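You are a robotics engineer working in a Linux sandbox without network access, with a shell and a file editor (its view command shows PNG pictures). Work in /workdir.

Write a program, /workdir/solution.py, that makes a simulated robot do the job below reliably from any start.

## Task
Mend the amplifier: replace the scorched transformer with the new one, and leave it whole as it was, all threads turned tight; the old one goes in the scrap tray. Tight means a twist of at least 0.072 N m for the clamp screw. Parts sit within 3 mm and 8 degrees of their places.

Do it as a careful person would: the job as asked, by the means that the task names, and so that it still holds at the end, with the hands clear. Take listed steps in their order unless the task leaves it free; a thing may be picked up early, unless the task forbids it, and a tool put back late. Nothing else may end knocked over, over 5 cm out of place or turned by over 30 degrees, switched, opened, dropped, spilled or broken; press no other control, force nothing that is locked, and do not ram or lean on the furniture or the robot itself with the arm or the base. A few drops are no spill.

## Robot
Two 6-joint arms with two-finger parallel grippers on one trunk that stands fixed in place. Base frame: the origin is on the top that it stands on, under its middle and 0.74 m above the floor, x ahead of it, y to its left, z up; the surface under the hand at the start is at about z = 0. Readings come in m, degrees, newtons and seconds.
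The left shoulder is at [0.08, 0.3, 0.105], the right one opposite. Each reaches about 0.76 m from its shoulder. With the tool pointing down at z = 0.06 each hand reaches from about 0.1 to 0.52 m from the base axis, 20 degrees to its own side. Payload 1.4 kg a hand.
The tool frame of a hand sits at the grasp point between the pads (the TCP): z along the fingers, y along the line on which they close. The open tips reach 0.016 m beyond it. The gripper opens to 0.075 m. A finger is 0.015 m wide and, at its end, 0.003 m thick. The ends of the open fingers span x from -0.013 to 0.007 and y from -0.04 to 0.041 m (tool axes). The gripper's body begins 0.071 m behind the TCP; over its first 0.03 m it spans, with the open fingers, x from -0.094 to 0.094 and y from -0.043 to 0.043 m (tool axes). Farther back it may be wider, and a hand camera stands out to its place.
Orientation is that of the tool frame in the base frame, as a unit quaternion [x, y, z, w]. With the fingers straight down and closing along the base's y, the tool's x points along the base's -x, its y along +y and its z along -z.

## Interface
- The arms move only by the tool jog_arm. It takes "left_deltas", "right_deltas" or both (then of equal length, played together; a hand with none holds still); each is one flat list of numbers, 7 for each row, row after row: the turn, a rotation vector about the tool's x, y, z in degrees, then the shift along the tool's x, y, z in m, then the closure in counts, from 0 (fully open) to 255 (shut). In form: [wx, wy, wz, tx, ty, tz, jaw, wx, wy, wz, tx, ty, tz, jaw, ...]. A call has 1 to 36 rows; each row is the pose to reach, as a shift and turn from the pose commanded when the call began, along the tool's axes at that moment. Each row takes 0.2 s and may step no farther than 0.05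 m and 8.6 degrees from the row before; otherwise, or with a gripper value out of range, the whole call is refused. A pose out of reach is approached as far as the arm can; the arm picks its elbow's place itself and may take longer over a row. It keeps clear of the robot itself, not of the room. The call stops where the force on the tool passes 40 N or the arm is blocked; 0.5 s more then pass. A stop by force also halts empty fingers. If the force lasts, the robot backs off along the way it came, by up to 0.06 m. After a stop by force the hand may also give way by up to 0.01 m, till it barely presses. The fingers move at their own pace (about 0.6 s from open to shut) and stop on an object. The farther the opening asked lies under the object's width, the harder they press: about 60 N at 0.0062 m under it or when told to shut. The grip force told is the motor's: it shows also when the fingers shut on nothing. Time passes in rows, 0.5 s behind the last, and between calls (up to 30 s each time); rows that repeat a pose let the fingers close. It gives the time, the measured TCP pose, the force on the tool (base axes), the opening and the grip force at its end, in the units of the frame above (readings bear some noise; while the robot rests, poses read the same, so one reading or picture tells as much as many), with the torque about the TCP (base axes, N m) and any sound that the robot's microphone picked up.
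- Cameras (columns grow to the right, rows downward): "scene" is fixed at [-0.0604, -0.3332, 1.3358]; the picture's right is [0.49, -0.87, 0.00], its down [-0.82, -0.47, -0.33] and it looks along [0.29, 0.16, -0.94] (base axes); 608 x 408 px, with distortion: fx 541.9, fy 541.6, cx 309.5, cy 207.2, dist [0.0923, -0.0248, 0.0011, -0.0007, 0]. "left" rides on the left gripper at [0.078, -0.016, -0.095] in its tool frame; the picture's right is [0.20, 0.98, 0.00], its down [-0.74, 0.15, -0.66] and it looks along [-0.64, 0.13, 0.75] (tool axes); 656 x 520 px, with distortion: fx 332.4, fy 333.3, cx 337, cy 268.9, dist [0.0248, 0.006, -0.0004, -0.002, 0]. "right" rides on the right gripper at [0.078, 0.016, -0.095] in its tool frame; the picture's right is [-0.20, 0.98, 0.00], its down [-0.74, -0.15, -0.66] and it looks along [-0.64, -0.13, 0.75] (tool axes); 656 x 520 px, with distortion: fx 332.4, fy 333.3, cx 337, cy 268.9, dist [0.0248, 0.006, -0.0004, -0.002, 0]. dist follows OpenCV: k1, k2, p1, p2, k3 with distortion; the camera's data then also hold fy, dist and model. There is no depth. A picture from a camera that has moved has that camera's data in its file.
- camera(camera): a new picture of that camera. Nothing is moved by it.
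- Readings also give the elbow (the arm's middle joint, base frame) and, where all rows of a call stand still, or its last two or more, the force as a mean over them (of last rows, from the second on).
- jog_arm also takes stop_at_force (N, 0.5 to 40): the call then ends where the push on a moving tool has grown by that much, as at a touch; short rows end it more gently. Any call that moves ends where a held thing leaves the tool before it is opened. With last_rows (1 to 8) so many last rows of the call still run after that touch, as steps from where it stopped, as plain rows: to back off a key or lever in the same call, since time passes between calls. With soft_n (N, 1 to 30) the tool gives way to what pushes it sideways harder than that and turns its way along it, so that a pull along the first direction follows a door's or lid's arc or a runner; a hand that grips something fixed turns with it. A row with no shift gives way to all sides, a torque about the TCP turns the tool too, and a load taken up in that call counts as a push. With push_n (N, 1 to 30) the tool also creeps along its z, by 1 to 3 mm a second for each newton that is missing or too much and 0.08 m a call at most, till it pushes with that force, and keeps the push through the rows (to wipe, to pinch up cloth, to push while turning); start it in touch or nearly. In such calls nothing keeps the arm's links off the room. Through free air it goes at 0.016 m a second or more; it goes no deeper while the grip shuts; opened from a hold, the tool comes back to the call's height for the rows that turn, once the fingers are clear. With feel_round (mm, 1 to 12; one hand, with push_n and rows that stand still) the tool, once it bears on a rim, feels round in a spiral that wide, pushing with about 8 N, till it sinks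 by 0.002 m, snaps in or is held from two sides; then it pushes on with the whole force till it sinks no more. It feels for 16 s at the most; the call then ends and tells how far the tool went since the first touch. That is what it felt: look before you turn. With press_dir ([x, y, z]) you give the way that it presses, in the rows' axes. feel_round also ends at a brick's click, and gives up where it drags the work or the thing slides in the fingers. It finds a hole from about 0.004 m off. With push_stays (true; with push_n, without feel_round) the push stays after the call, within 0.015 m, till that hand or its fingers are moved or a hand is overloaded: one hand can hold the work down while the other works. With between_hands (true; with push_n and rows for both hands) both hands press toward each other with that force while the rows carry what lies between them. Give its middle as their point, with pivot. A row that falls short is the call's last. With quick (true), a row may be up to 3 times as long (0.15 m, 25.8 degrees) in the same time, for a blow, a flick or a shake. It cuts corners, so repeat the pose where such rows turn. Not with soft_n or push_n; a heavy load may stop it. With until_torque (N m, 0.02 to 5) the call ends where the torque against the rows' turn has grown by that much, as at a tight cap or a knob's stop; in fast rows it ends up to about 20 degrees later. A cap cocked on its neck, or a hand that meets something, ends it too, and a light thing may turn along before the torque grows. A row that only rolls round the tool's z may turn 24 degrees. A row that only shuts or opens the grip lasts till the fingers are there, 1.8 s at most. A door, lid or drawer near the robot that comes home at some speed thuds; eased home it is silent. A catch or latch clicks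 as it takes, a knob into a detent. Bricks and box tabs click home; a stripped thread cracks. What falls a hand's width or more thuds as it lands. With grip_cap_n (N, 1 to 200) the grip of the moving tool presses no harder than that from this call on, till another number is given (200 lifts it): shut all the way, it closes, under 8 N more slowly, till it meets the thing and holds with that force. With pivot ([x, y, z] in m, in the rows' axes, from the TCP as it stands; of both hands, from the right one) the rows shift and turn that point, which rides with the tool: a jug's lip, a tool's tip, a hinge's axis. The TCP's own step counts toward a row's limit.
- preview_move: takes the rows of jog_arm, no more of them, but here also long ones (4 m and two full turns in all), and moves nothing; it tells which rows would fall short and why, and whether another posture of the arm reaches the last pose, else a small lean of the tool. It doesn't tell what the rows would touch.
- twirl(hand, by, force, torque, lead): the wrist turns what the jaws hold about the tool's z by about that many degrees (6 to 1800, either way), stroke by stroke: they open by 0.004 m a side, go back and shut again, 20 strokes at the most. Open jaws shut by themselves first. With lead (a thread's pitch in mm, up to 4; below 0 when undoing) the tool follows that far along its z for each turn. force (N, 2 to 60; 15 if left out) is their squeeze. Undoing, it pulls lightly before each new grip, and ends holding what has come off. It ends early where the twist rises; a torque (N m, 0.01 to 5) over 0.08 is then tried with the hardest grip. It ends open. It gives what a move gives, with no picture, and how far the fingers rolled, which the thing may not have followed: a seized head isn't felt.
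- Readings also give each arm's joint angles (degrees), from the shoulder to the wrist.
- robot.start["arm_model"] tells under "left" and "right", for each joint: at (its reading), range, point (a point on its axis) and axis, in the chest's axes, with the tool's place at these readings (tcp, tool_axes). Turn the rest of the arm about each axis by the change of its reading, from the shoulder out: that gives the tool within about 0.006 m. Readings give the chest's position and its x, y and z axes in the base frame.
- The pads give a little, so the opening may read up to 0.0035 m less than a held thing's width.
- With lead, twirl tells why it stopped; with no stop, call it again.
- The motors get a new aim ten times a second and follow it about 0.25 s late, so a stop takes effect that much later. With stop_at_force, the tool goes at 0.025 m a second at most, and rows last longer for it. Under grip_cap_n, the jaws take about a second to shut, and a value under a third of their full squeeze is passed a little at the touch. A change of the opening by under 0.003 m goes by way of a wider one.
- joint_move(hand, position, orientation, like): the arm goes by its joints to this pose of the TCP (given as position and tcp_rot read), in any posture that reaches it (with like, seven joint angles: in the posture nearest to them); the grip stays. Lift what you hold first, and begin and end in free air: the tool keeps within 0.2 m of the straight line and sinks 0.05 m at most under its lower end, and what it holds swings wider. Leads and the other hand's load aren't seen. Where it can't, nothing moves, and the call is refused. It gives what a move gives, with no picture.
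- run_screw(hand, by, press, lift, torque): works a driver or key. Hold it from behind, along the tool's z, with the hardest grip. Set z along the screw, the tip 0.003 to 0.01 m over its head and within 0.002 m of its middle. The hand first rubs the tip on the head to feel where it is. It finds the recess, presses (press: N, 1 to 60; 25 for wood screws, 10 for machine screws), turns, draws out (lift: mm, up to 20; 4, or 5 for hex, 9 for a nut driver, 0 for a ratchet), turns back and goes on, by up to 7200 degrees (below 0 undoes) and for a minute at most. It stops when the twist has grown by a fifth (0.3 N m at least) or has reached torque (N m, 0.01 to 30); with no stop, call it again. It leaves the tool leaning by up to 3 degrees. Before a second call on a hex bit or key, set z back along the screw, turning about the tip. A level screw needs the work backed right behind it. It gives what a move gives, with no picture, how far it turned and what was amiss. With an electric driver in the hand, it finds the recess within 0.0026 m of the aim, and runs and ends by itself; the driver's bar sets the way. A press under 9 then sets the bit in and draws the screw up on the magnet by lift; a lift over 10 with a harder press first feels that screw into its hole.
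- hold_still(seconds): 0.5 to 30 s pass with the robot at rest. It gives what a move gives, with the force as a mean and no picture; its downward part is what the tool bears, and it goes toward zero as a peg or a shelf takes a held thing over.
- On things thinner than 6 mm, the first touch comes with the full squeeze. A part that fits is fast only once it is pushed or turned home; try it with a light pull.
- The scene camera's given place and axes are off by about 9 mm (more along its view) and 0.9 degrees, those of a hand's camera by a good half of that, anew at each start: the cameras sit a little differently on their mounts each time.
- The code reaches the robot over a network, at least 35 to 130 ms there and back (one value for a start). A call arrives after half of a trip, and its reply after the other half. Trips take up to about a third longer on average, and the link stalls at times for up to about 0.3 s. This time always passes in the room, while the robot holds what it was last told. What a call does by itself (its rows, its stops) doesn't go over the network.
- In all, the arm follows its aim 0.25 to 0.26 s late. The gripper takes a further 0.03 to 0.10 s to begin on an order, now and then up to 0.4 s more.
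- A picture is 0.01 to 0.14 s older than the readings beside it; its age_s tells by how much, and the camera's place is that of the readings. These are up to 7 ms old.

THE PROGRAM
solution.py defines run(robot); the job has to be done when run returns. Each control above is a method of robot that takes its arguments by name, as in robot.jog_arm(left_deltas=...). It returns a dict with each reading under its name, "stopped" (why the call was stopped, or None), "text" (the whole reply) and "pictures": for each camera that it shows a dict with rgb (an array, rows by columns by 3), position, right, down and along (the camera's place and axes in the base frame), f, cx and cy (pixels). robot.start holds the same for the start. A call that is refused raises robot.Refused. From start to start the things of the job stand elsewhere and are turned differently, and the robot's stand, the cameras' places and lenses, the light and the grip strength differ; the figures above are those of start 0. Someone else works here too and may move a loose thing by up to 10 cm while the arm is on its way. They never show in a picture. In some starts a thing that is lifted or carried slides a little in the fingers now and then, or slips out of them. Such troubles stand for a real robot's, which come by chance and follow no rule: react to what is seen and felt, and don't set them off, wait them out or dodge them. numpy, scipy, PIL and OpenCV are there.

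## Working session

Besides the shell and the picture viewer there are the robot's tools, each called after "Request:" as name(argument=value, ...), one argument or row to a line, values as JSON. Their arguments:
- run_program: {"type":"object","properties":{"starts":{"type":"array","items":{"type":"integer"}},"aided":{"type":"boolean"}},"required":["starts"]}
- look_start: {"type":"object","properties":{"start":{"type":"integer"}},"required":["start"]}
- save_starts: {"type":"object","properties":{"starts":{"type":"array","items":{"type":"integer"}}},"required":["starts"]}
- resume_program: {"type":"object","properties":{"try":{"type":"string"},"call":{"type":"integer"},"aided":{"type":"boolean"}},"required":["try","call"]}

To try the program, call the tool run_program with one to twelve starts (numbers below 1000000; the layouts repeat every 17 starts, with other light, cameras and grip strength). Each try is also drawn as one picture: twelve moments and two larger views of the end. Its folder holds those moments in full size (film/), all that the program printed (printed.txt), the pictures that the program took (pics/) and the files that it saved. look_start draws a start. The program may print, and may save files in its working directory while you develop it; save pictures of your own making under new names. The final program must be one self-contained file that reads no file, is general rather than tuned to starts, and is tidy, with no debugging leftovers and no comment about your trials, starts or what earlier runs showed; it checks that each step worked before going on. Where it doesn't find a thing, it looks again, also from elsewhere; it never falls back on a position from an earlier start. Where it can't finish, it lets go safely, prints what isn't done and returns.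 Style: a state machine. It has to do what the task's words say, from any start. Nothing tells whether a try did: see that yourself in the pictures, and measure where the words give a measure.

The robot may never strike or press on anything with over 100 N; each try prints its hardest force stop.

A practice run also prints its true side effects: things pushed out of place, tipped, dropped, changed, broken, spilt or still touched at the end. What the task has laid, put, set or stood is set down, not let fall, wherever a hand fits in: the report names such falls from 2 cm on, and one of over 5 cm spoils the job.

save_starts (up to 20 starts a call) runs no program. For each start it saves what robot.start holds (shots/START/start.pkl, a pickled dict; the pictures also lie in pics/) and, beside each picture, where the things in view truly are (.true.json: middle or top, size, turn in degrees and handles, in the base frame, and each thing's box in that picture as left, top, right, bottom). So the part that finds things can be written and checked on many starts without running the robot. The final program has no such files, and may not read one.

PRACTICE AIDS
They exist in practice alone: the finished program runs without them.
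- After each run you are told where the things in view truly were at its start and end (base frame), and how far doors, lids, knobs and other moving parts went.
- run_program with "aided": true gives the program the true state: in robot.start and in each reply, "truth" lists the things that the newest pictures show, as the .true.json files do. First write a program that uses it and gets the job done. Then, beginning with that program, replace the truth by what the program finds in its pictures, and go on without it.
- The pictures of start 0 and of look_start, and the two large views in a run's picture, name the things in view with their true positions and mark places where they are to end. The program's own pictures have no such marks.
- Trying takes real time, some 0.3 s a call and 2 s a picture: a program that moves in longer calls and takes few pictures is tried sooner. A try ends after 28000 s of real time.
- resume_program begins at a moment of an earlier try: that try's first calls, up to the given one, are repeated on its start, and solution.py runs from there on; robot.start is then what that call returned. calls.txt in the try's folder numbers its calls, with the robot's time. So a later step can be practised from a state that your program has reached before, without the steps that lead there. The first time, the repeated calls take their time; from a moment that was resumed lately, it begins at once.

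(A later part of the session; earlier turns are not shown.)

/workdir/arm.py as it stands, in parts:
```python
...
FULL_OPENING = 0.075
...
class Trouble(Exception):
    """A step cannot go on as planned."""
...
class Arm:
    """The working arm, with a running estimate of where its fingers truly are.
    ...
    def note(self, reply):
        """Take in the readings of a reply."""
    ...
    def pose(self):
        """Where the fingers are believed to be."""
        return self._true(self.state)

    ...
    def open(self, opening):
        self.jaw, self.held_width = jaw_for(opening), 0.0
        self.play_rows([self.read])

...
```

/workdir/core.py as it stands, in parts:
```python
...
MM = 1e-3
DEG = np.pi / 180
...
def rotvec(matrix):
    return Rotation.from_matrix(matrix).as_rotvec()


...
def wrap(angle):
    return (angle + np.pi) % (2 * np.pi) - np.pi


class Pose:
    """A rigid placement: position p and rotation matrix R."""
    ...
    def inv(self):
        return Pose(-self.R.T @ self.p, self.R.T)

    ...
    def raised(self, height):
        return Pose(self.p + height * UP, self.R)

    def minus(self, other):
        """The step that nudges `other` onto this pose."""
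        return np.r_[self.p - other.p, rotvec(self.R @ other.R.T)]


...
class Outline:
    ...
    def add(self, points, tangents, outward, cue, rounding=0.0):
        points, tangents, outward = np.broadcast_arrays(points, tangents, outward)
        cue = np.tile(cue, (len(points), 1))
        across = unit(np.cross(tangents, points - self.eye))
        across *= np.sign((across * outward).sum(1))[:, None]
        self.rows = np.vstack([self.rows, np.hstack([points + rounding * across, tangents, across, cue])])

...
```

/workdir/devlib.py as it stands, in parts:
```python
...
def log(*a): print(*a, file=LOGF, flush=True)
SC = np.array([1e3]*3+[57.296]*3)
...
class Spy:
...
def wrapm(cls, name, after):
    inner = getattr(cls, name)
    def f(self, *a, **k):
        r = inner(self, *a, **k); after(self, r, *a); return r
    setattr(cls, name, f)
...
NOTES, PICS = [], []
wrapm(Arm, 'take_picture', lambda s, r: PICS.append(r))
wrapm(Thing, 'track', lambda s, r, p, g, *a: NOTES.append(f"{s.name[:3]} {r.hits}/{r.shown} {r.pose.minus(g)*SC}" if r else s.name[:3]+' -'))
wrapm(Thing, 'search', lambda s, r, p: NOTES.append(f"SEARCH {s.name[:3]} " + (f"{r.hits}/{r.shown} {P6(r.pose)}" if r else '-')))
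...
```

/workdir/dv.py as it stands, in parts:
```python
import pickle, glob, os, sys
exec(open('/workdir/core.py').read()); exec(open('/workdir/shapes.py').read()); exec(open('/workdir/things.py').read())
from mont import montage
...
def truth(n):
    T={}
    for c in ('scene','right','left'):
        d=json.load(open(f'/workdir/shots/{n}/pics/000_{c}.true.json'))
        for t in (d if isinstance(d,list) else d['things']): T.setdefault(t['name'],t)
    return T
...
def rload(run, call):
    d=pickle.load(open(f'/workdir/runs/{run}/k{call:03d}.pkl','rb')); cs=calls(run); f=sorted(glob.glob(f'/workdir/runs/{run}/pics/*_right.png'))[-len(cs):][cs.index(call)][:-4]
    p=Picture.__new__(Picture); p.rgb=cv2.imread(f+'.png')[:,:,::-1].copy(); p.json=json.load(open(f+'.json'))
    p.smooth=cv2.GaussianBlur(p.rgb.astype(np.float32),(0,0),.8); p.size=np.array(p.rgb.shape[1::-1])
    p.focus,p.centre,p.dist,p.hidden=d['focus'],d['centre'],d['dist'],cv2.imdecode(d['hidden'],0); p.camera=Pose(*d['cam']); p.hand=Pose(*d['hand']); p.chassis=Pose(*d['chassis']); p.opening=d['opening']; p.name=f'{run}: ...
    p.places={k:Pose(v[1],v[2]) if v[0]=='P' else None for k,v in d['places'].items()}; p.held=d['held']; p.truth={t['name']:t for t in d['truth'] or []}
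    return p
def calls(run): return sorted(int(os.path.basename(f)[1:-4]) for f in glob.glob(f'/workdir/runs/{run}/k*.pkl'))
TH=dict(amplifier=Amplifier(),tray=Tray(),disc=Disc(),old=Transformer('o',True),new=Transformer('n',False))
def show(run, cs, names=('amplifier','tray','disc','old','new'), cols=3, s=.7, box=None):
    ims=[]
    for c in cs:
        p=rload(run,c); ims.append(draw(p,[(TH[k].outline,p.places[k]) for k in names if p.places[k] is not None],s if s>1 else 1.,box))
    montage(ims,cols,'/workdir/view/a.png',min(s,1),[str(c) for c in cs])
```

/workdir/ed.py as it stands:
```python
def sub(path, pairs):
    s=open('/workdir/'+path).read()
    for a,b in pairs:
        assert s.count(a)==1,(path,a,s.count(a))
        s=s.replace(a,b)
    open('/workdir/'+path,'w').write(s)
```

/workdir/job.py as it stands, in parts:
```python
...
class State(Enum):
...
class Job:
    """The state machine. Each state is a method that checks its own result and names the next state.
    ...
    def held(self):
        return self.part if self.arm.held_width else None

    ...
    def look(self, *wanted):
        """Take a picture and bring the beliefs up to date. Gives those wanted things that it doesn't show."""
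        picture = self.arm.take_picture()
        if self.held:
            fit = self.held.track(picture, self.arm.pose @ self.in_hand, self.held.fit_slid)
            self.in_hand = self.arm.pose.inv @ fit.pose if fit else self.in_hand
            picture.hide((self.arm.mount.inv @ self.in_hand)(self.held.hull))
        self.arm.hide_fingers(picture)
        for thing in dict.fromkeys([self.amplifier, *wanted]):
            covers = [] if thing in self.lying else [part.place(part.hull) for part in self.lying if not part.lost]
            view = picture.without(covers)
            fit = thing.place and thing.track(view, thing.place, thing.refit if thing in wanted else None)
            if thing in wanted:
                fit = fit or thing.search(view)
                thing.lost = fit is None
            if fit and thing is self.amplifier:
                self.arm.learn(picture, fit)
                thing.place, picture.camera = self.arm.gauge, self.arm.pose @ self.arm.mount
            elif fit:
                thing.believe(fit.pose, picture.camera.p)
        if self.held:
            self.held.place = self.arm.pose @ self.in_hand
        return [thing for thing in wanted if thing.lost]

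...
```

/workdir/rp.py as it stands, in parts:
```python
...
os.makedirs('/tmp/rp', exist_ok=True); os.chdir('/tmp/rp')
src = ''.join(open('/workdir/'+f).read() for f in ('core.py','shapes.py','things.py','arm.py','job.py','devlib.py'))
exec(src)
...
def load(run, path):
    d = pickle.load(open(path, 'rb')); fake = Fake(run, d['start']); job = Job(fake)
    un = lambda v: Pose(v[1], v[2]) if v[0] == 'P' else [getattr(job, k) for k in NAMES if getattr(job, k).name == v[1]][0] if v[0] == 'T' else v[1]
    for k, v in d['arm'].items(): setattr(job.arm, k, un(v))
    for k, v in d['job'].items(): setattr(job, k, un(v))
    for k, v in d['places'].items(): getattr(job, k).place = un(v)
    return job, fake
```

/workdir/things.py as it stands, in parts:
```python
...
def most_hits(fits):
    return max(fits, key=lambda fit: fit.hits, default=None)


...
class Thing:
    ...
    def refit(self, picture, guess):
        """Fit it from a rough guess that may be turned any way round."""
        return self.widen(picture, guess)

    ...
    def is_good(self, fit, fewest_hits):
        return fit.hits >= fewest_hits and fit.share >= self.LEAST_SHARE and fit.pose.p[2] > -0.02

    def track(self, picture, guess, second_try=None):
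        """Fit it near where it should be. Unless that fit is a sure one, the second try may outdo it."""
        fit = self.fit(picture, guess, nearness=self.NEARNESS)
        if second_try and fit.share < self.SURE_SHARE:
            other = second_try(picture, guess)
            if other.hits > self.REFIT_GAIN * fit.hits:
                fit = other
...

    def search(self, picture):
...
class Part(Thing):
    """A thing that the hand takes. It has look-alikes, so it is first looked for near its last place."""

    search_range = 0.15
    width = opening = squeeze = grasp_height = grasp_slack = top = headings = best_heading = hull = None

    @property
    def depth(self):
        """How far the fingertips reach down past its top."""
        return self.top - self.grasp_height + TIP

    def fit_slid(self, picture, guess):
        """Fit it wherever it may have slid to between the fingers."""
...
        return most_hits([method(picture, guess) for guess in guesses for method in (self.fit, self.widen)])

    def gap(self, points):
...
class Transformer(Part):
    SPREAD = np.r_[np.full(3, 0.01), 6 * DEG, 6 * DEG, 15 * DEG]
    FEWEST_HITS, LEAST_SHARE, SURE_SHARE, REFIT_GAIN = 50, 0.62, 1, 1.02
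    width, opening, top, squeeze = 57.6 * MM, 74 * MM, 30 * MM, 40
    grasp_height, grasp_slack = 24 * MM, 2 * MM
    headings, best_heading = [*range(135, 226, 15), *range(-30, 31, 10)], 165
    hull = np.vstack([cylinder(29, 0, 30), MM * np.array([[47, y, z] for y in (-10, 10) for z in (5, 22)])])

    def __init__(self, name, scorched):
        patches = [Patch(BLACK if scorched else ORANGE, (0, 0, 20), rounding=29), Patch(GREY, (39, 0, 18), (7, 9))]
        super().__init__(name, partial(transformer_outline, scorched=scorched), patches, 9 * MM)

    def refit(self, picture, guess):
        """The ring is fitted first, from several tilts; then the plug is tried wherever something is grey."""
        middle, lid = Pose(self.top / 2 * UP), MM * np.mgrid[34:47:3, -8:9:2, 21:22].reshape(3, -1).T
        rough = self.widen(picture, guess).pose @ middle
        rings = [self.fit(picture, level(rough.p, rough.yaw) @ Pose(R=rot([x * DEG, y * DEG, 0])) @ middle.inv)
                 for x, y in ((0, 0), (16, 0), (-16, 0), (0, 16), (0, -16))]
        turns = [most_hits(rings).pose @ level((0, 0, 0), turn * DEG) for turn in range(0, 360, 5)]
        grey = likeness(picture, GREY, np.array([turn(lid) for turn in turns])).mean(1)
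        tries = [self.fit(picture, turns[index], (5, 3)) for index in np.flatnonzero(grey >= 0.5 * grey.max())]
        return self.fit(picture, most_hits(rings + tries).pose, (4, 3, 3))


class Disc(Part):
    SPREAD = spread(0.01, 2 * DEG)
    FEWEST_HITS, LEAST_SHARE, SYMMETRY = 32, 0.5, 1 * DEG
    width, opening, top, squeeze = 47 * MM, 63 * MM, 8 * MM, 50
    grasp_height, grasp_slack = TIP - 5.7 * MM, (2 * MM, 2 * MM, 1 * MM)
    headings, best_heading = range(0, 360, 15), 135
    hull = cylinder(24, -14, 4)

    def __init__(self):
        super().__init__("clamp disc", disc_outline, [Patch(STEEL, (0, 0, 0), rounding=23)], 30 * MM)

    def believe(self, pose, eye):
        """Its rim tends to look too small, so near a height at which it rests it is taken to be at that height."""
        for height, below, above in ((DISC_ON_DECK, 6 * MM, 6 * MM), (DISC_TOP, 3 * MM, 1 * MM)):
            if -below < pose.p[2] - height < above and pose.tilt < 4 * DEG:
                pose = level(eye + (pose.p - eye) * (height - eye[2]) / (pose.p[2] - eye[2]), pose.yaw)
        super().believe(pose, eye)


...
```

View /workdir/view/a.png

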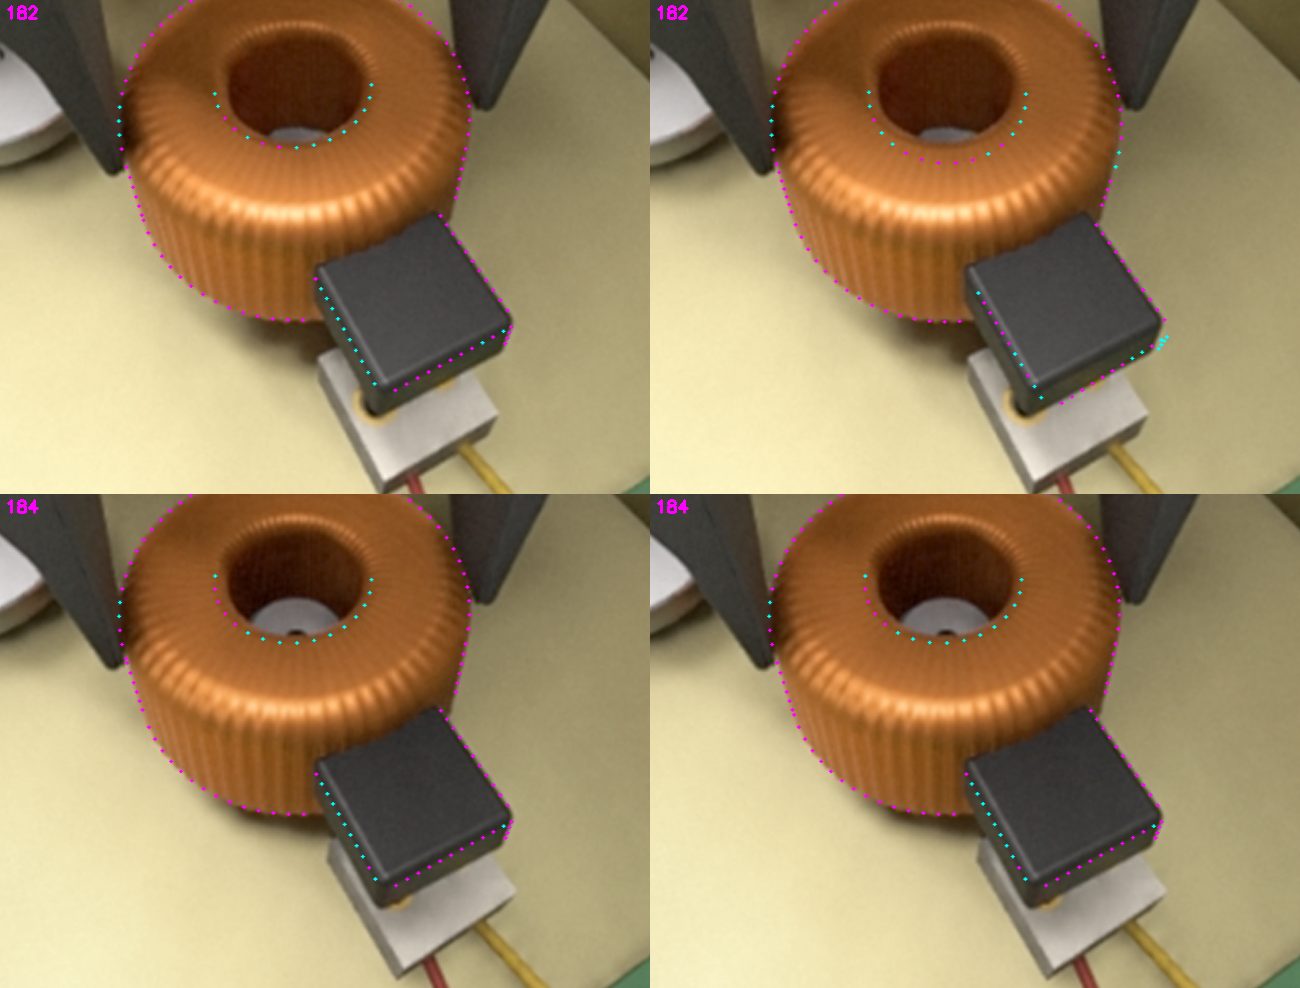

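```bash
cd /workdir && python - <<'E'
from ed import sub
sub('things.py', [
('''    def fit_slid(self, picture, guess):
        """Fit it wherever it may have slid to between the fingers."""
        guesses = [guess.raised(-slide) for slide in np.arange(-4 * MM, self.depth, 4 * MM)]
        return most_hits([method(picture, guess) for guess in guesses for method in (self.fit, self.widen)])
''', '''    def track_held(self, picture, guess):
        """Fit it between the fingers: where it was, unless it fits clearly better where it may have slid to."""
        starts = [guess.raised(-slide) for slide in np.arange(-4 * MM, self.depth, 4 * MM)]
        slid = most_hits([method(picture, start) for start in starts for method in (self.fit, self.widen)])
        fit = self.fit(picture, guess)
        return self.trusted(slid if slid.share > fit.share + self.SLIDE_GAIN else fit)
'''),
('''    def track(self, picture, guess, second_try=None):
        """Fit it near where it should be. Unless that fit is a sure one, the second try may outdo it."""
        fit = self.fit(picture, guess, nearness=self.NEARNESS)
        if second_try and fit.share < self.SURE_SHARE:
            other = second_try(picture, guess)
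            if other.hits > self.REFIT_GAIN * fit.hits:
                fit = other
        return fit if self.is_good(fit, self.TRUST * self.FEWEST_HITS) else None
''', '''    def trusted(self, fit):
        return fit if self.is_good(fit, self.TRUST * self.FEWEST_HITS) else None

    def track(self, picture, try_twice):
        """Fit it near where it should be. Unless that fit is a sure one, a second try may outdo it."""
        fit = self.fit(picture, self.place, nearness=self.NEARNESS)
        if try_twice and fit.share < self.SURE_SHARE:
            other = self.refit(picture, self.place)
            if other.hits > self.REFIT_GAIN * fit.hits:
                fit = other
        return self.trusted(fit)
'''),
('''    search_range = 0.15
    width''', '''    SLIDE_GAIN = 0.07       # by what share a fit has to be better to show that the part has slid
    search_range = 0.15
    width'''),
('FEWEST_HITS, LEAST_SHARE, SYMMETRY = 32, 0.5, 1 * DEG', 'FEWEST_HITS, LEAST_SHARE, SLIDE_GAIN, SYMMETRY = 32, 0.5, 0.15, 1 * DEG'),
])
sub('job.py', [
('self.held.track(picture, self.arm.pose @ self.in_hand, self.held.fit_slid)', 'self.held.track_held(picture, self.arm.pose @ self.in_hand)'),
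('thing.track(view, thing.place, thing.refit if thing in wanted else None)', 'thing.track(view, try_twice=thing in wanted)'),
])
sub('devlib.py', [
('''wrapm(Thing, 'track', lambda s, r, p, g, *a: NOTES''', '''wrapm(Thing, 'track', lambda s, r, p: NOTES.append(f"{s.name[:3]} {r.hits}/{r.shown} {r.pose.minus(s.place)*SC}" if r else s.name[:3]+' -'))
wrapm(Part, 'track_held', lambda s, r, p, g, *a: NOTES'''),
])
E
cat > t22.py <<'E'
import sys,re,time
from dv import *
from multiprocessing import Pool
cv2.setNumThreads(1)
NAME={'new transformer':'new','scorched transformer':'old','clamp disc':'disc'}
def one(run):
    out=[]; inh=None; cs=calls(run); n=0
    for c in cs:
        d=pickle.load(open(f'runs/{run}/k{c:03d}.pkl','rb'))
        if not d['held']: inh=None; last=d; continue
        p=rload(run,c); k=NAME[p.held]; T=TH[k]; p.hidden=p.hidden*0; t=p.truth.get(p.held)
        if inh is None: inh=p.hand.inv@(Pose(*last['places'][k][1:]) if c!=cs[0] else p.places[k].raised(.017))
        f=T.track_held(p,p.hand@inh); n+=1
        if not f: out.append((run,c,k,None)); continue
        jump=np.linalg.norm((p.hand.inv@f.pose).p-inh.p)*1e3; inh=p.hand.inv@f.pose; off=np.linalg.norm(f.pose.p-p.places[k].p)*1e3
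        e=(round(abs(f.pose.tilt/DEG-t['tilt'])),0 if k=='disc' else round(abs(wrap(f.pose.yaw-t['yaw']*DEG))/DEG)) if t else (0,0)
        if off>2 or max(e)>3 or jump>3: out.append((run,c,k,f.hits,int(f.shown),'jump',round(jump,1),'off ref',round(off,1),e))
    return n,out
if __name__=='__main__':
    runs=[os.path.basename(d) for d in sorted(glob.glob('runs/036_*')+glob.glob('runs/04[24567]_*')+['runs/023_start21','runs/024_start33','runs/031_start38','runs/023_start25','runs/031_start36','runs/024_start30'])]
    with Pool(2) as P: res=P.map(one,runs,1)
    print(sum(r[0] for r in res))
    for r in res:
        for o in r[1]: print(*o)
E
time python t22.py
```

```text
956
023_start21 173 new 125 130 jump 17.1 off ref 17.1 (1, 0)
023_start21 175 new 124 130 jump 0.1 off ref 17.2 (0, 1)
023_start21 177 new 123 130 jump 0.1 off ref 17.3 (0, 1)
023_start21 179 new 121 130 jump 0.1 off ref 17.2 (0, 1)
023_start21 183 new 102 131 jump 3.7 off ref 0.0 (2, 19)
023_start21 185 new 96 130 jump 2.1 off ref 0.1 (2, 20)
023_start21 187 new 101 130 jump 0.9 off ref 0.7 (1, 19)
023_start21 189 new 94 130 jump 0.6 off ref 0.8 (0, 19)
023_start25 174 new 94 128 jump 1.9 off ref 2.7 (0, 1)
023_start25 176 new 93 128 jump 0.5 off ref 3.1 (0, 1)
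024_start30 121 disc 58 64 jump 13.9 off ref 0.0 (1, 0)
024_start33 147 old 91 104 jump 3.7 off ref 0.1 (1, 0)
024_start33 174 new 100 123 jump 17.2 off ref 0.0 (2, 1)
031_start38 145 old 84 104 jump 10.4 off ref 0.1 (0, 1)
036_start42 227 new 108 128 jump 4.0 off ref 0.0 (0, 0)
036_start45 141 old 91 104 jump 4.0 off ref 0.0 (0, 0)
036_start45 166 new 109 129 jump 5.7 off ref 0.0 (1, 1)
036_start47 206 disc 57 64 jump 3.2 off ref 0.0 (0, 0)
036_start48 153 old 92 104 jump 4.5 off ref 0.0 (0, 1)
042_start45 143 old 83 93 jump 3.2 off ref 0.0 (1, 0)
042_start45 168 new 107 129 jump 7.2 off ref 0.1 (1, 0)
042_start47 210 disc 60 64 jump 4.7 off ref 0.0 (0, 0)
045_start115 147 old 100 105 jump 17.0 off ref 0.0 (0, 0)
045_start115 166 new 117 122 jump 5.0 off ref 0.0 (0, 0)
046_start33 174 new 99 123 jump 17.2 off ref 0.3 (2, 1)
046_start33 186 new 91 123 jump 1.8 off ref 0.1 (6, 3)
046_start33 188 new 93 123 jump 0.1 off ref 0.1 (7, 3)
046_start33 190 new 88 123 jump 0.2 off ref 0.3 (6, 3)
047_start127 195 disc 63 64 jump 4.7 off ref 0.0 (1, 0)
047_start129 131 disc 32 64 jump 3.1 off ref 0.6 (1, 0)
047_start131 195 disc 59 64 jump 3.3 off ref 0.2 (2, 0)
047_start133 165 new None
047_start133 195 disc 50 64 jump 1.2 off ref 2.0 (1, 0)
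047_start134 201 new 112 125 jump 5.7 off ref 0.0 (0, 1)
047_start135 148 old 102 106 jump 19.4 off ref 0.0 (0, 1)
real	2m12.292s
user	4m18.236s
sys	0m1.192s
```

```bash
cd /workdir && python - <<'E'
from ed import sub
sub('things.py', [('        fit = self.fit(picture, guess)\n        return self.trusted(slid', '        fit = self.fit(picture, guess, (3, 3, 3))\n        return self.trusted(slid')])
E
python t22.py | grep -v "off ref 0.[0-3] ([012], [012])"; ./sec 047_start133 LIFT_NEW RETAKE_DISC 220 | grep '^ L' | head -12;  python - <<'E'
from dv import *
show('047_start133',[163,165,169],('new',),3,1.5,(170,150,500,430))
E
```

```text
956
023_start21 173 new 125 130 jump 17.1 off ref 17.1 (1, 0)
023_start21 175 new 124 130 jump 0.1 off ref 17.2 (0, 1)
023_start21 177 new 122 130 jump 0.1 off ref 17.3 (0, 1)
023_start21 179 new 120 130 jump 0.1 off ref 17.2 (0, 1)
023_start21 183 new 96 131 jump 3.8 off ref 0.0 (2, 22)
023_start21 185 new 96 130 jump 2.0 off ref 0.2 (2, 21)
023_start21 187 new 100 130 jump 0.1 off ref 0.2 (0, 19)
023_start21 189 new 96 130 jump 0.5 off ref 0.1 (0, 19)
023_start21 219 disc 54 64 jump 0.8 off ref 2.4 (1, 0)
023_start25 174 new 93 128 jump 1.9 off ref 2.7 (0, 1)
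023_start25 176 new 94 128 jump 0.3 off ref 3.0 (1, 1)
031_start36 151 old None
031_start38 195 disc 48 64 jump 4.2 off ref 2.7 (3, 0)
031_start38 199 disc 57 64 jump 3.6 off ref 0.5 (0, 0)
047_start129 131 disc None
047_start133 165 new None
047_start133 195 disc 50 64 jump 1.4 off ref 2.2 (1, 0)
047_start137 197 disc 51 64 jump 0.3 off ref 2.5 (1, 0)
047_start137 199 disc 52 64 jump 0.3 off ref 2.2 (0, 0)
047_start137 203 disc 51 64 jump 0.0 off ref 2.2 (0, 0)
 L152 tip [204.7 121.8 133.3] amp - | new 115/127 [-1. -5. -5.8 0.7 0.3 -0.3] TRUE [414. -293. 18.] 10 93.0
 L155 tip [209. 167.7 91.5] amp 93/127 [1.6 -2.8 -1.2 -0.3 0.2 0.3] | new 105/122 [-2.9 -0.7 0.3 -2.6 -2.6 -1.2] TRUE [414. -293. 18.] 10 93.0
 L157 tip [213.5 165.9 43.4] amp - | new 119/124 [0. 0.2 0.2 0.1 0 0.8] TRUE [414. -293. 18.] 10 93.0
 L159 tip [212. 166.2 10.8] amp - | new 99/120 [-0.3 0.6 0 0.8 0 0.2] TRUE [414. -293. 18.] 10 93.0
 L161 tip [211.8 166.4 10.7] new 102/123 [-0.3 0.1 0 0.1 0.1 0.] | amp - HELD in [0.4 -0.8 24.] at [212.7 165.7 3.7 11.5 177.2] TRUE [414. -293. 18.] 10 93.0
 L165 tip [-2.6 0.9 101.3] new - | amp 153/173 [0.4 -0.3 0.6 0.1 0 -0.1] HELD in [0.4 -0.8 24.] at [-2.1 1.5 94.2 0.4 -0.] TRUE [225. -120. 109.] 0 -84.0
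 L167 tip [-0.1 0.8 57.2] new 102/123 [-0.2 0.2 0 0.4 0.8 0.5] | amp 142/152 [-1. -0.3 0.6 0.1 0.2 -0.] HELD in [0.3 -0.5 23.9] at [0.2 1.2 50.1 0.9 0.6] TRUE [226. -122. 65.] 0 -84.0
 L169 tip [-1.2 -1.3 55.8] new 101/123 [0. -0.2 0.1 -0.2 -0.3 -0.2] | amp 144/150 [0.2 0.3 0 0.1 0 0.1] HELD in [0.4 -0.6 23.8] at [-0.7 -0.8 48.9 0.3 -0.1] TRUE [224. -121. 63.] 1 -84.0
 L171 tip [-0.2 -0.8 56.3] new 97/123 [-0.1 0 0. -0.1 0.3 -0.] | amp 141/150 [0.1 -0.2 0.2 0 0.1 -0.1] HELD in [0.4 -0.5 23.8] at [0.2 -0.4 49.4 0.1 0.] TRUE [224. -122. 64.] 1 -84.0
 L173 tip [0. 0 49.8] new 95/123 [0 -0.1 0.1 0 0 -0.] | amp 146/154 [-0.2 0.4 0.4 0.1 0.1 0.] HELD in [0.5 -0.5 23.7] at [0.5 0.4 43. 0.1 -0.] TRUE [225. -122. 57.] 1 -84.0
 L175 tip [-0.2 -0.7 39.8] new 93/123 [0.1 0 -0.1 0 -0.6 0.] | amp 122/134 [0.1 -0.2 -0.1 0 0 -0.] HELD in [0.5 -0.6 23.8] at [0.3 -0.1 32.9 0.6 -0.1] TRUE [224. -122. 47.] 1 -84.0
 L177 tip [-0.5 -0.4 32.6] new 94/123 [0 0.1 0 0.1 0.2 0.1] | amp 117/128 [-0.3 -0.3 0.5 -0.1 0 -0.] HELD in [0.4 -0.6 23.8] at [-0.1 0.1 25.7 0.3 0.1] TRUE [225. -122. 40.] 1 -84.0Traceback (most recent call last):
  File "<stdin>", line 2, in <module>
  File "/workdir/dv.py", line 77, in show
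    p=rload(run,c); ims.append(draw(p,[(TH[k].outline,p.places[k]) for k in names if p.places[k] is not None],s if s>1 else 1.,box))
  File "/workdir/dv.py", line 66, in rload
    d=pickle.load(open(f'/workdir/runs/{run}/k{call:03d}.pkl','rb')); cs=calls(run); f=sorted(glob.glob(f'/workdir/runs/{run}/pics/*_right.png'))[-len(cs):][cs.index(call)][:-4]
                  ~~~~^^^^^^^^^^^^^^^^^^^^^^^^^^^^^^^^^^^^^^^^^^^^^
FileNotFoundError: [Errno 2] No such file or directory: '/workdir/runs/047_start133/k163.pkl'
```

View /workdir/view/a.png

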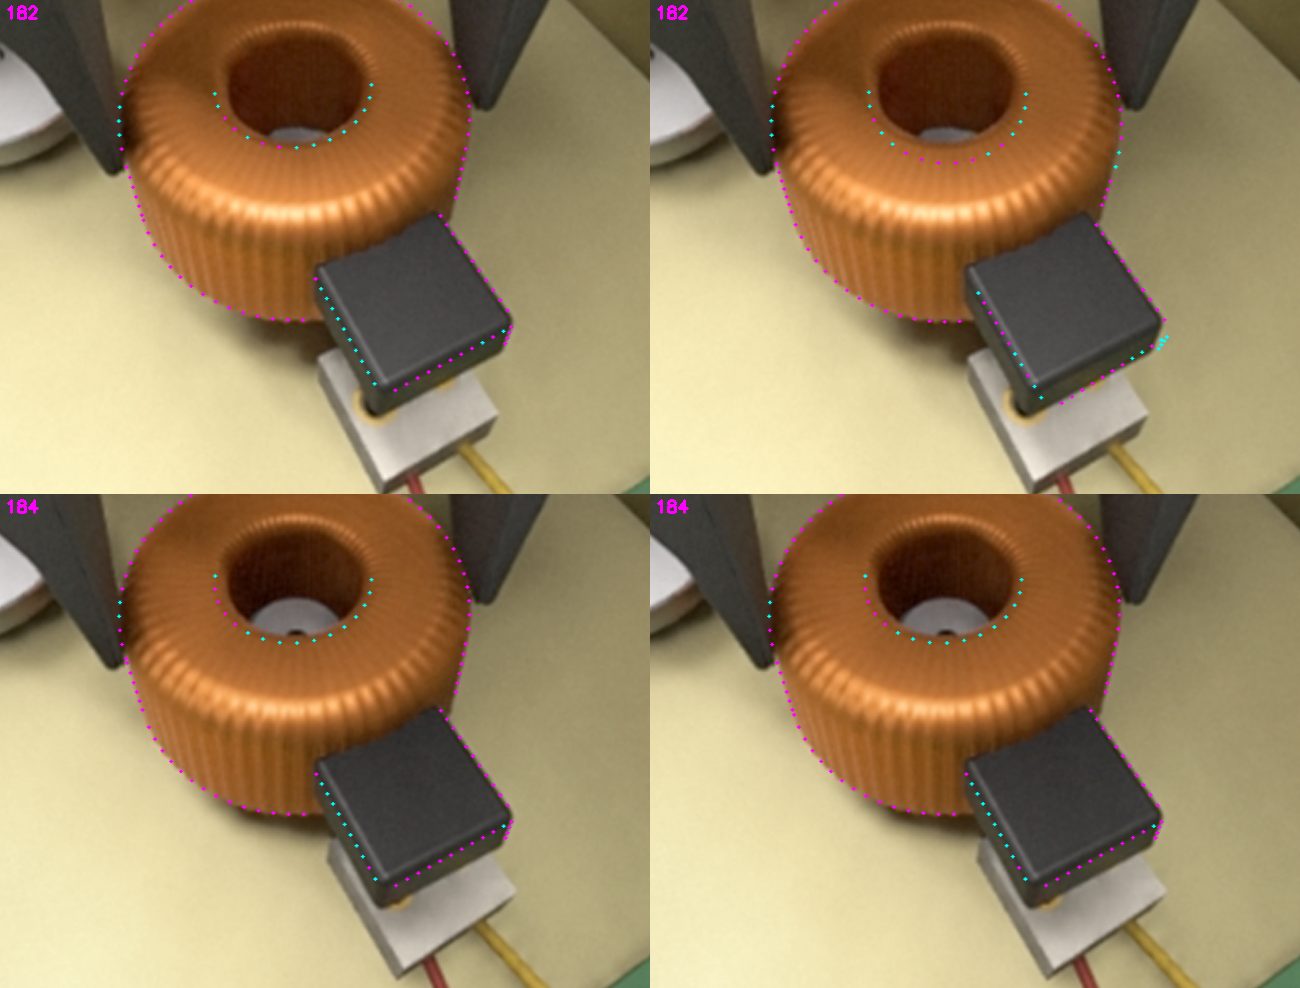

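```bash
cd /workdir && python - <<'E'
from ed import sub
sub('things.py', [('self.fit(picture, guess, (3, 3, 3))\n', 'self.fit(picture, guess, self.HELD_REACHES)\n'),
('''    SLIDE_GAIN = 0.07       # by what share a fit has to be better to show that the part has slid
''', '''    HELD_REACHES = None     # how far off its edges are looked for while it is held
    SLIDE_GAIN = None       # by what share another fit has to be better to show that it has slid
'''),
('FEWEST_HITS, LEAST_SHARE, SLIDE_GAIN, SYMMETRY = 32, 0.5, 0.15, 1 * DEG', 'FEWEST_HITS, LEAST_SHARE, SYMMETRY = 32, 0.5, 1 * DEG\n    HELD_REACHES, SLIDE_GAIN = (8, 5, 3, 3), 0.15'),
('REFIT_GAIN = 50, 0.62, 1, 1.02\n', 'REFIT_GAIN = 50, 0.62, 1, 1.02\n    HELD_REACHES, SLIDE_GAIN = (3, 3, 3), 0.07\n'),
])
E
python t22.py | grep -v "off ref 0.[0-3] ([012], [012])" | grep -v 023_start2; python - <<'E'
from dv import *
show('047_start133',[161,165,167],('new',),3,1.5,(170,150,500,430))
p=rload('047_start133',165); p.hidden*=0; f=TH['new'].fit(p,p.places['new'],(3,3,3)); print(f.hits,f.shown)
E
```

```text
956
031_start36 151 old None
047_start129 131 disc 32 64 jump 3.1 off ref 0.6 (1, 0)
047_start133 165 new None
047_start133 195 disc 50 64 jump 1.2 off ref 2.0 (1, 0)
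75 123
```

View /workdir/view/a.png

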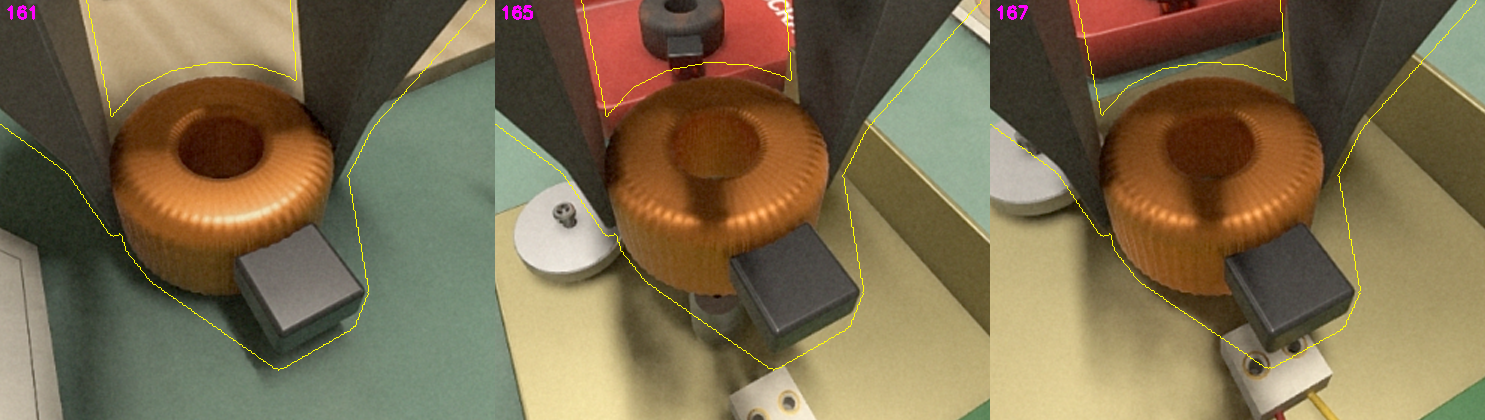

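```bash
cd /workdir && python - <<'E'
import glob,pickle,os,numpy as np,re,collections
for d in sorted(glob.glob('runs/03[16]_*')+glob.glob('runs/04[247]_*')+glob.glob('runs/02[34]_*')):
    first={}; rep=set(); touched=set()
    for f in sorted(glob.glob(d+'/k*.pkl')):
        k=pickle.load(open(f,'rb'))
        if k['held']: touched.add(k['held'])
        for t in k['truth'] or []:
            n=t['name']; c=np.array(t['centre'])
            if n in touched or n=='clamp screw': continue
            first.setdefault(n,c)
            if np.linalg.norm(c-first[n])>.006 and n not in rep: rep.add(n); print(d[5:],k['call'],n,first[n],c)
# length of settle loops
h=collections.Counter()
for d in sorted(glob.glob('runs/04[247]_*')):
    run=0
    for l in open(d+'/log.txt'):
        if l.startswith('=='): st=l.split()[1]; h[st,'n']+=1; c0=int(l.split()[3])
    L=[(l.split()[1],int(l.split()[3])) for l in open(d+'/log.txt') if l.startswith('==')]
    print(d[5:], ' '.join(f'{a[:1]+a.split("_")[-1][:2].lower()}{c2-c1}' for (a,c1),(_,c2) in zip(L,L[1:])))
E
```

```text
023_start17 3 red plug [0.256 0.407 0.007] [0.256 0.353 0.007]
023_start17 3 yellow plug [0.246 0.297 0.007] [0.246 0.243 0.007]Traceback (most recent call last):
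  File "<stdin>", line 8, in <module>
KeyError: 'centre'
```

```bash
cd /workdir && python - <<'E'
import glob,pickle,os,numpy as np,re,collections
for d in sorted(glob.glob('runs/03[16]_*')+glob.glob('runs/04[247]_*')+glob.glob('runs/02[34]_*')):
    first={}; rep=set(); touched=set()
    for f in sorted(glob.glob(d+'/k*.pkl')):
        k=pickle.load(open(f,'rb'))
        if k['held']: touched.add(k['held'])
        for t in k['truth'] or []:
            n=t['name']
            if n in touched or n=='clamp screw' or 'plug' in n or 'centre' not in t: continue
            c=np.array(t['centre']); first.setdefault(n,c)
            if np.linalg.norm(c-first[n])>.006 and n not in rep: rep.add(n); print(d[5:],k['call'],n,first[n],c)
for d in sorted(glob.glob('runs/04[247]_*')):
    L=[(l.split()[1],int(l.split()[3])) for l in open(d+'/log.txt') if l.startswith('==')]
    print(d[5:], ' '.join(f'{a[:2]+a.split("_")[-1][:1].lower()}{c2-c1}' for (a,c1),(_,c2) in zip(L,L[1:])))
E
```

```text
023_start17 5 folded blue t-shirt [0.239 0.738 0.029] [0.246 0.741 0.009]
023_start17 164 leaflet [ 0.63  -0.195  0.133] [ 0.636 -0.196  0.133]
023_start19 5 folded blue t-shirt [0.239 0.738 0.029] [0.246 0.741 0.009]
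023_start20 341 folded blue t-shirt [0.189 0.788 0.029] [0.196 0.791 0.009]
023_start25 5 folded blue t-shirt [0.239 0.738 0.029] [0.246 0.741 0.009]
024_start22 5 folded blue t-shirt [0.239 0.738 0.029] [0.246 0.741 0.009]
024_start23 5 folded blue t-shirt [0.139 0.688 0.029] [0.146 0.691 0.009]
024_start24 129 folded blue t-shirt [0.189 0.788 0.029] [0.196 0.791 0.009]
024_start25 5 folded blue t-shirt [0.239 0.738 0.029] [0.246 0.741 0.009]
024_start27 9 folded blue t-shirt [0.239 0.738 0.029] [0.246 0.741 0.009]
024_start28 156 folded blue t-shirt [0.189 0.788 0.029] [0.196 0.791 0.009]
024_start29 5 folded blue t-shirt [0.239 0.738 0.029] [0.246 0.741 0.009]
024_start30 5 folded blue t-shirt [0.239 0.738 0.029] [0.246 0.741 0.009]
024_start32 5 folded blue t-shirt [0.189 0.788 0.029] [0.196 0.791 0.009]
024_start34 5 folded blue t-shirt [0.239 0.738 0.029] [0.246 0.741 0.009]
024_start35 9 folded blue t-shirt [0.189 0.788 0.029] [0.196 0.791 0.009]
031_start25 5 folded blue t-shirt [0.239 0.738 0.029] [0.246 0.741 0.009]
031_start30 5 folded blue t-shirt [0.239 0.738 0.029] [0.246 0.741 0.009]
031_start32 5 folded blue t-shirt [0.189 0.788 0.029] [0.196 0.791 0.009]
031_start34 5 folded blue t-shirt [0.239 0.738 0.029] [0.246 0.741 0.009]
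031_start36 5 folded blue t-shirt [0.239 0.738 0.029] [0.246 0.741 0.009]
031_start37 11 folded blue t-shirt [0.189 0.788 0.029] [0.196 0.791 0.009]
031_start39 118 folded blue t-shirt [0.239 0.738 0.029] [0.246 0.741 0.009]
031_start40 5 folded blue t-shirt [0.139 0.688 0.029] [0.146 0.691 0.009]
031_start42 5 folded blue t-shirt [0.239 0.738 0.029] [0.246 0.741 0.009]
031_start43 147 folded blue t-shirt [0.189 0.788 0.029] [0.196 0.791 0.009]
036_start25 5 folded blue t-shirt [0.239 0.738 0.029] [0.246 0.741 0.009]
036_start26 155 folded blue t-shirt [0.189 0.788 0.029] [0.196 0.791 0.009]
036_start34 5 folded blue t-shirt [0.239 0.738 0.029] [0.246 0.741 0.009]
036_start42 5 folded blue t-shirt [0.239 0.738 0.029] [0.246 0.741 0.009]
036_start44 5 folded blue t-shirt [0.239 0.738 0.029] [0.246 0.741 0.009]
036_start45 9 folded blue t-shirt [0.189 0.788 0.029] [0.196 0.791 0.009]
036_start46 5 folded blue t-shirt [0.239 0.738 0.029] [0.246 0.741 0.009]
036_start47 5 folded blue t-shirt [0.239 0.738 0.029] [0.246 0.741 0.009]
036_start48 5 folded blue t-shirt [0.189 0.788 0.029] [0.196 0.791 0.009]
036_start49 155 folded blue t-shirt [0.189 0.788 0.029] [0.196 0.791 0.009]
036_start50 149 folded blue t-shirt [0.189 0.788 0.029] [0.196 0.791 0.009]
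042_start105 10 folded blue t-shirt [0.189 0.788 0.029] [0.196 0.791 0.009]
042_start108 144 folded blue t-shirt [0.146 0.691 0.009] [0.139 0.688 0.029]
042_start113 124 folded blue t-shirt [0.189 0.788 0.029] [0.196 0.791 0.009]
042_start42 6 folded blue t-shirt [0.239 0.738 0.029] [0.246 0.741 0.009]
042_start45 10 folded blue t-shirt [0.189 0.788 0.029] [0.196 0.791 0.009]
042_start47 6 folded blue t-shirt [0.239 0.738 0.029] [0.246 0.741 0.009]
044_start115 6 folded blue t-shirt [0.239 0.738 0.029] [0.246 0.741 0.009]
044_start120 142 folded blue t-shirt [0.189 0.788 0.029] [0.196 0.791 0.009]
047_start126 129 folded blue t-shirt [0.189 0.788 0.029] [0.196 0.791 0.009]
047_start127 6 folded blue t-shirt [0.239 0.738 0.029] [0.246 0.741 0.009]
047_start128 158 folded blue t-shirt [0.189 0.788 0.029] [0.196 0.791 0.009]
047_start129 6 folded blue t-shirt [0.239 0.738 0.029] [0.246 0.741 0.009]
047_start130 10 folded blue t-shirt [0.189 0.788 0.029] [0.196 0.791 0.009]
047_start131 6 folded blue t-shirt [0.239 0.738 0.029] [0.246 0.741 0.009]
047_start132 143 folded blue t-shirt [0.239 0.738 0.029] [0.246 0.741 0.009]
047_start134 6 folded blue t-shirt [0.189 0.788 0.029] [0.196 0.791 0.009]
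047_start135 135 folded blue t-shirt [0.189 0.788 0.029] [0.196 0.791 0.009]
047_start136 16 folded blue t-shirt [0.239 0.738 0.029] [0.246 0.741 0.009]
047_start137 10 folded blue t-shirt [0.189 0.788 0.029] [0.196 0.791 0.009]
042_start105 PRp2 SUs19 LOl95 LId11 PAd10 LIo13 SCo14 LIn13 SEn15 REd11 SEd11
042_start108 PRp2 SUs25 LOl89 LId12 PAd10 LIo13 SCo10 LIn13 SEn15 REd11 SEd15
042_start113 PRp2 SUs19 LOl89 LId11 PAd10 LIo13 SCo10 LIn13 SEn15 REd11 SEd17
042_start42 PRp2 SUs21 LOl83 LId11 PAd10 LIo13 SCo12 LIn13 SEn15 REd13 SEd13
042_start45 PRp2 SUs17 LOl87 LId11 PAd10 LIo13 SCo12 LIn13 SEn17 REd13 SEd15
042_start47 PRp2 SUs17 LOl99 LId15 PAd10 LIo15 SCo10 LIn13 SEn19 REd11 SEd25
044_start115 PRp2 SUs17 LOl89 LId12 PAd10 LIo13 SCo12 LIn13 SEn19 REd11 SEd11
044_start120 PRp2 SUs19 LOl99 LId12 PAd10 LIo13 SCo10 LIn13 SEn15 REd11 SEd11
047_start126 PRp2 SUs17 LOl85 LId12 PAd10 LIo13 SCo10 LIn13 SEn19 REd13 SEd11
047_start127 PRp2 SUs17 LOl87 LId12 PAd10 LIo15 SCo10 LIn13 SEn15 REd15 SEd13
047_start128 PRp2 SUs17 LOl99 LId12 PAd10 LIo15 SCo10 LIn13 SEn25 REd11 SEd21
047_start129 PRp2 SUs23 LOl91 LId12 PAd12 LIo13 SCo10 LIn13 SEn15 REd11 SEd11
047_start130 PRp2 SUs19 LOl85 LId12 PAd10 LIo13 SCo10 LIn13 SEn19 REd13 SEd11
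047_start131 PRp2 SUs17 LOl87 LId12 PAd10 LIo13 SCo10 LIn15 SEn19 REd11 SEd13
047_start132 PRp2 SUs21 LOl95 LId12 PAd10 LIo13 SCo10 LIn13 SEn17 REd15 SEd23
047_start133 PRp2 SUs17 LOl85 LId12 PAd10 LIo13 SCo10 LIn13 SEn19 REd15 SEd25
047_start134 PRp2 SUs19 LOl95 LId16 PAd10 LIo13 SCo4 SCo0 LIo14 SCo10 LIn13 SEn19 REd13 SEd27
047_start135 PRp2 SUs17 LOl91 LId12 PAd10 LIo13 SCo10 LIn13 SEn17 REd11 SEd11
047_start136 PRp2 SUs23 LOl89 LId12 PAd10 LIo13 SCo10 LIn13 SEn19 REd11 SEd23
047_start137 PRp2 SUs17 LOl89 LId12 PAd10 LIo13 SCo10 LIn13 SEn17 REd11 SEd15
```

```bash
cd /workdir && cat > exp.py <<'E'
def run(robot):
    job = Job(Spy(robot)); rng = np.random.default_rng(int(abs(robot.start['right_position'][0] * 1e4 + np.asarray(robot.start['pictures']['scene']['rgb']).sum())))
    todo = {job.old: rng.uniform(.15, .9), job.new: rng.uniform(.1, .85)}
    inner = Arm.play_rows
    def play_rows(self, aims, **options):
        part = job.held
        if part in todo and len(aims) > 8 and np.linalg.norm((aims[-1].p - self.read.p)[:2]) > .08:
            share = todo.pop(part); k = max(1, int(share * (min(len(aims), 36) - 2)) - 1); rows = []
            for i, aim in enumerate(aims[:36]):
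                step = self.read.inv @ aim; rows += [*np.degrees(rotvec(step.R)), *step.p, self.jaw if i < k else 0]
            self.note(self.robot.jog_arm(right_deltas=[float(v) for v in rows])); self.open(FULL_OPENING)
            log('DROP', part.name, round(share, 2)); raise Trouble('dropped')
        return inner(self, aims, **options)
    Arm.play_rows = play_rows
    def tighten(self): return State.DONE
    Job.tighten = tighten
    job.run()
E
sh mk; python -c "import solution"
```

```text
(no output)
```

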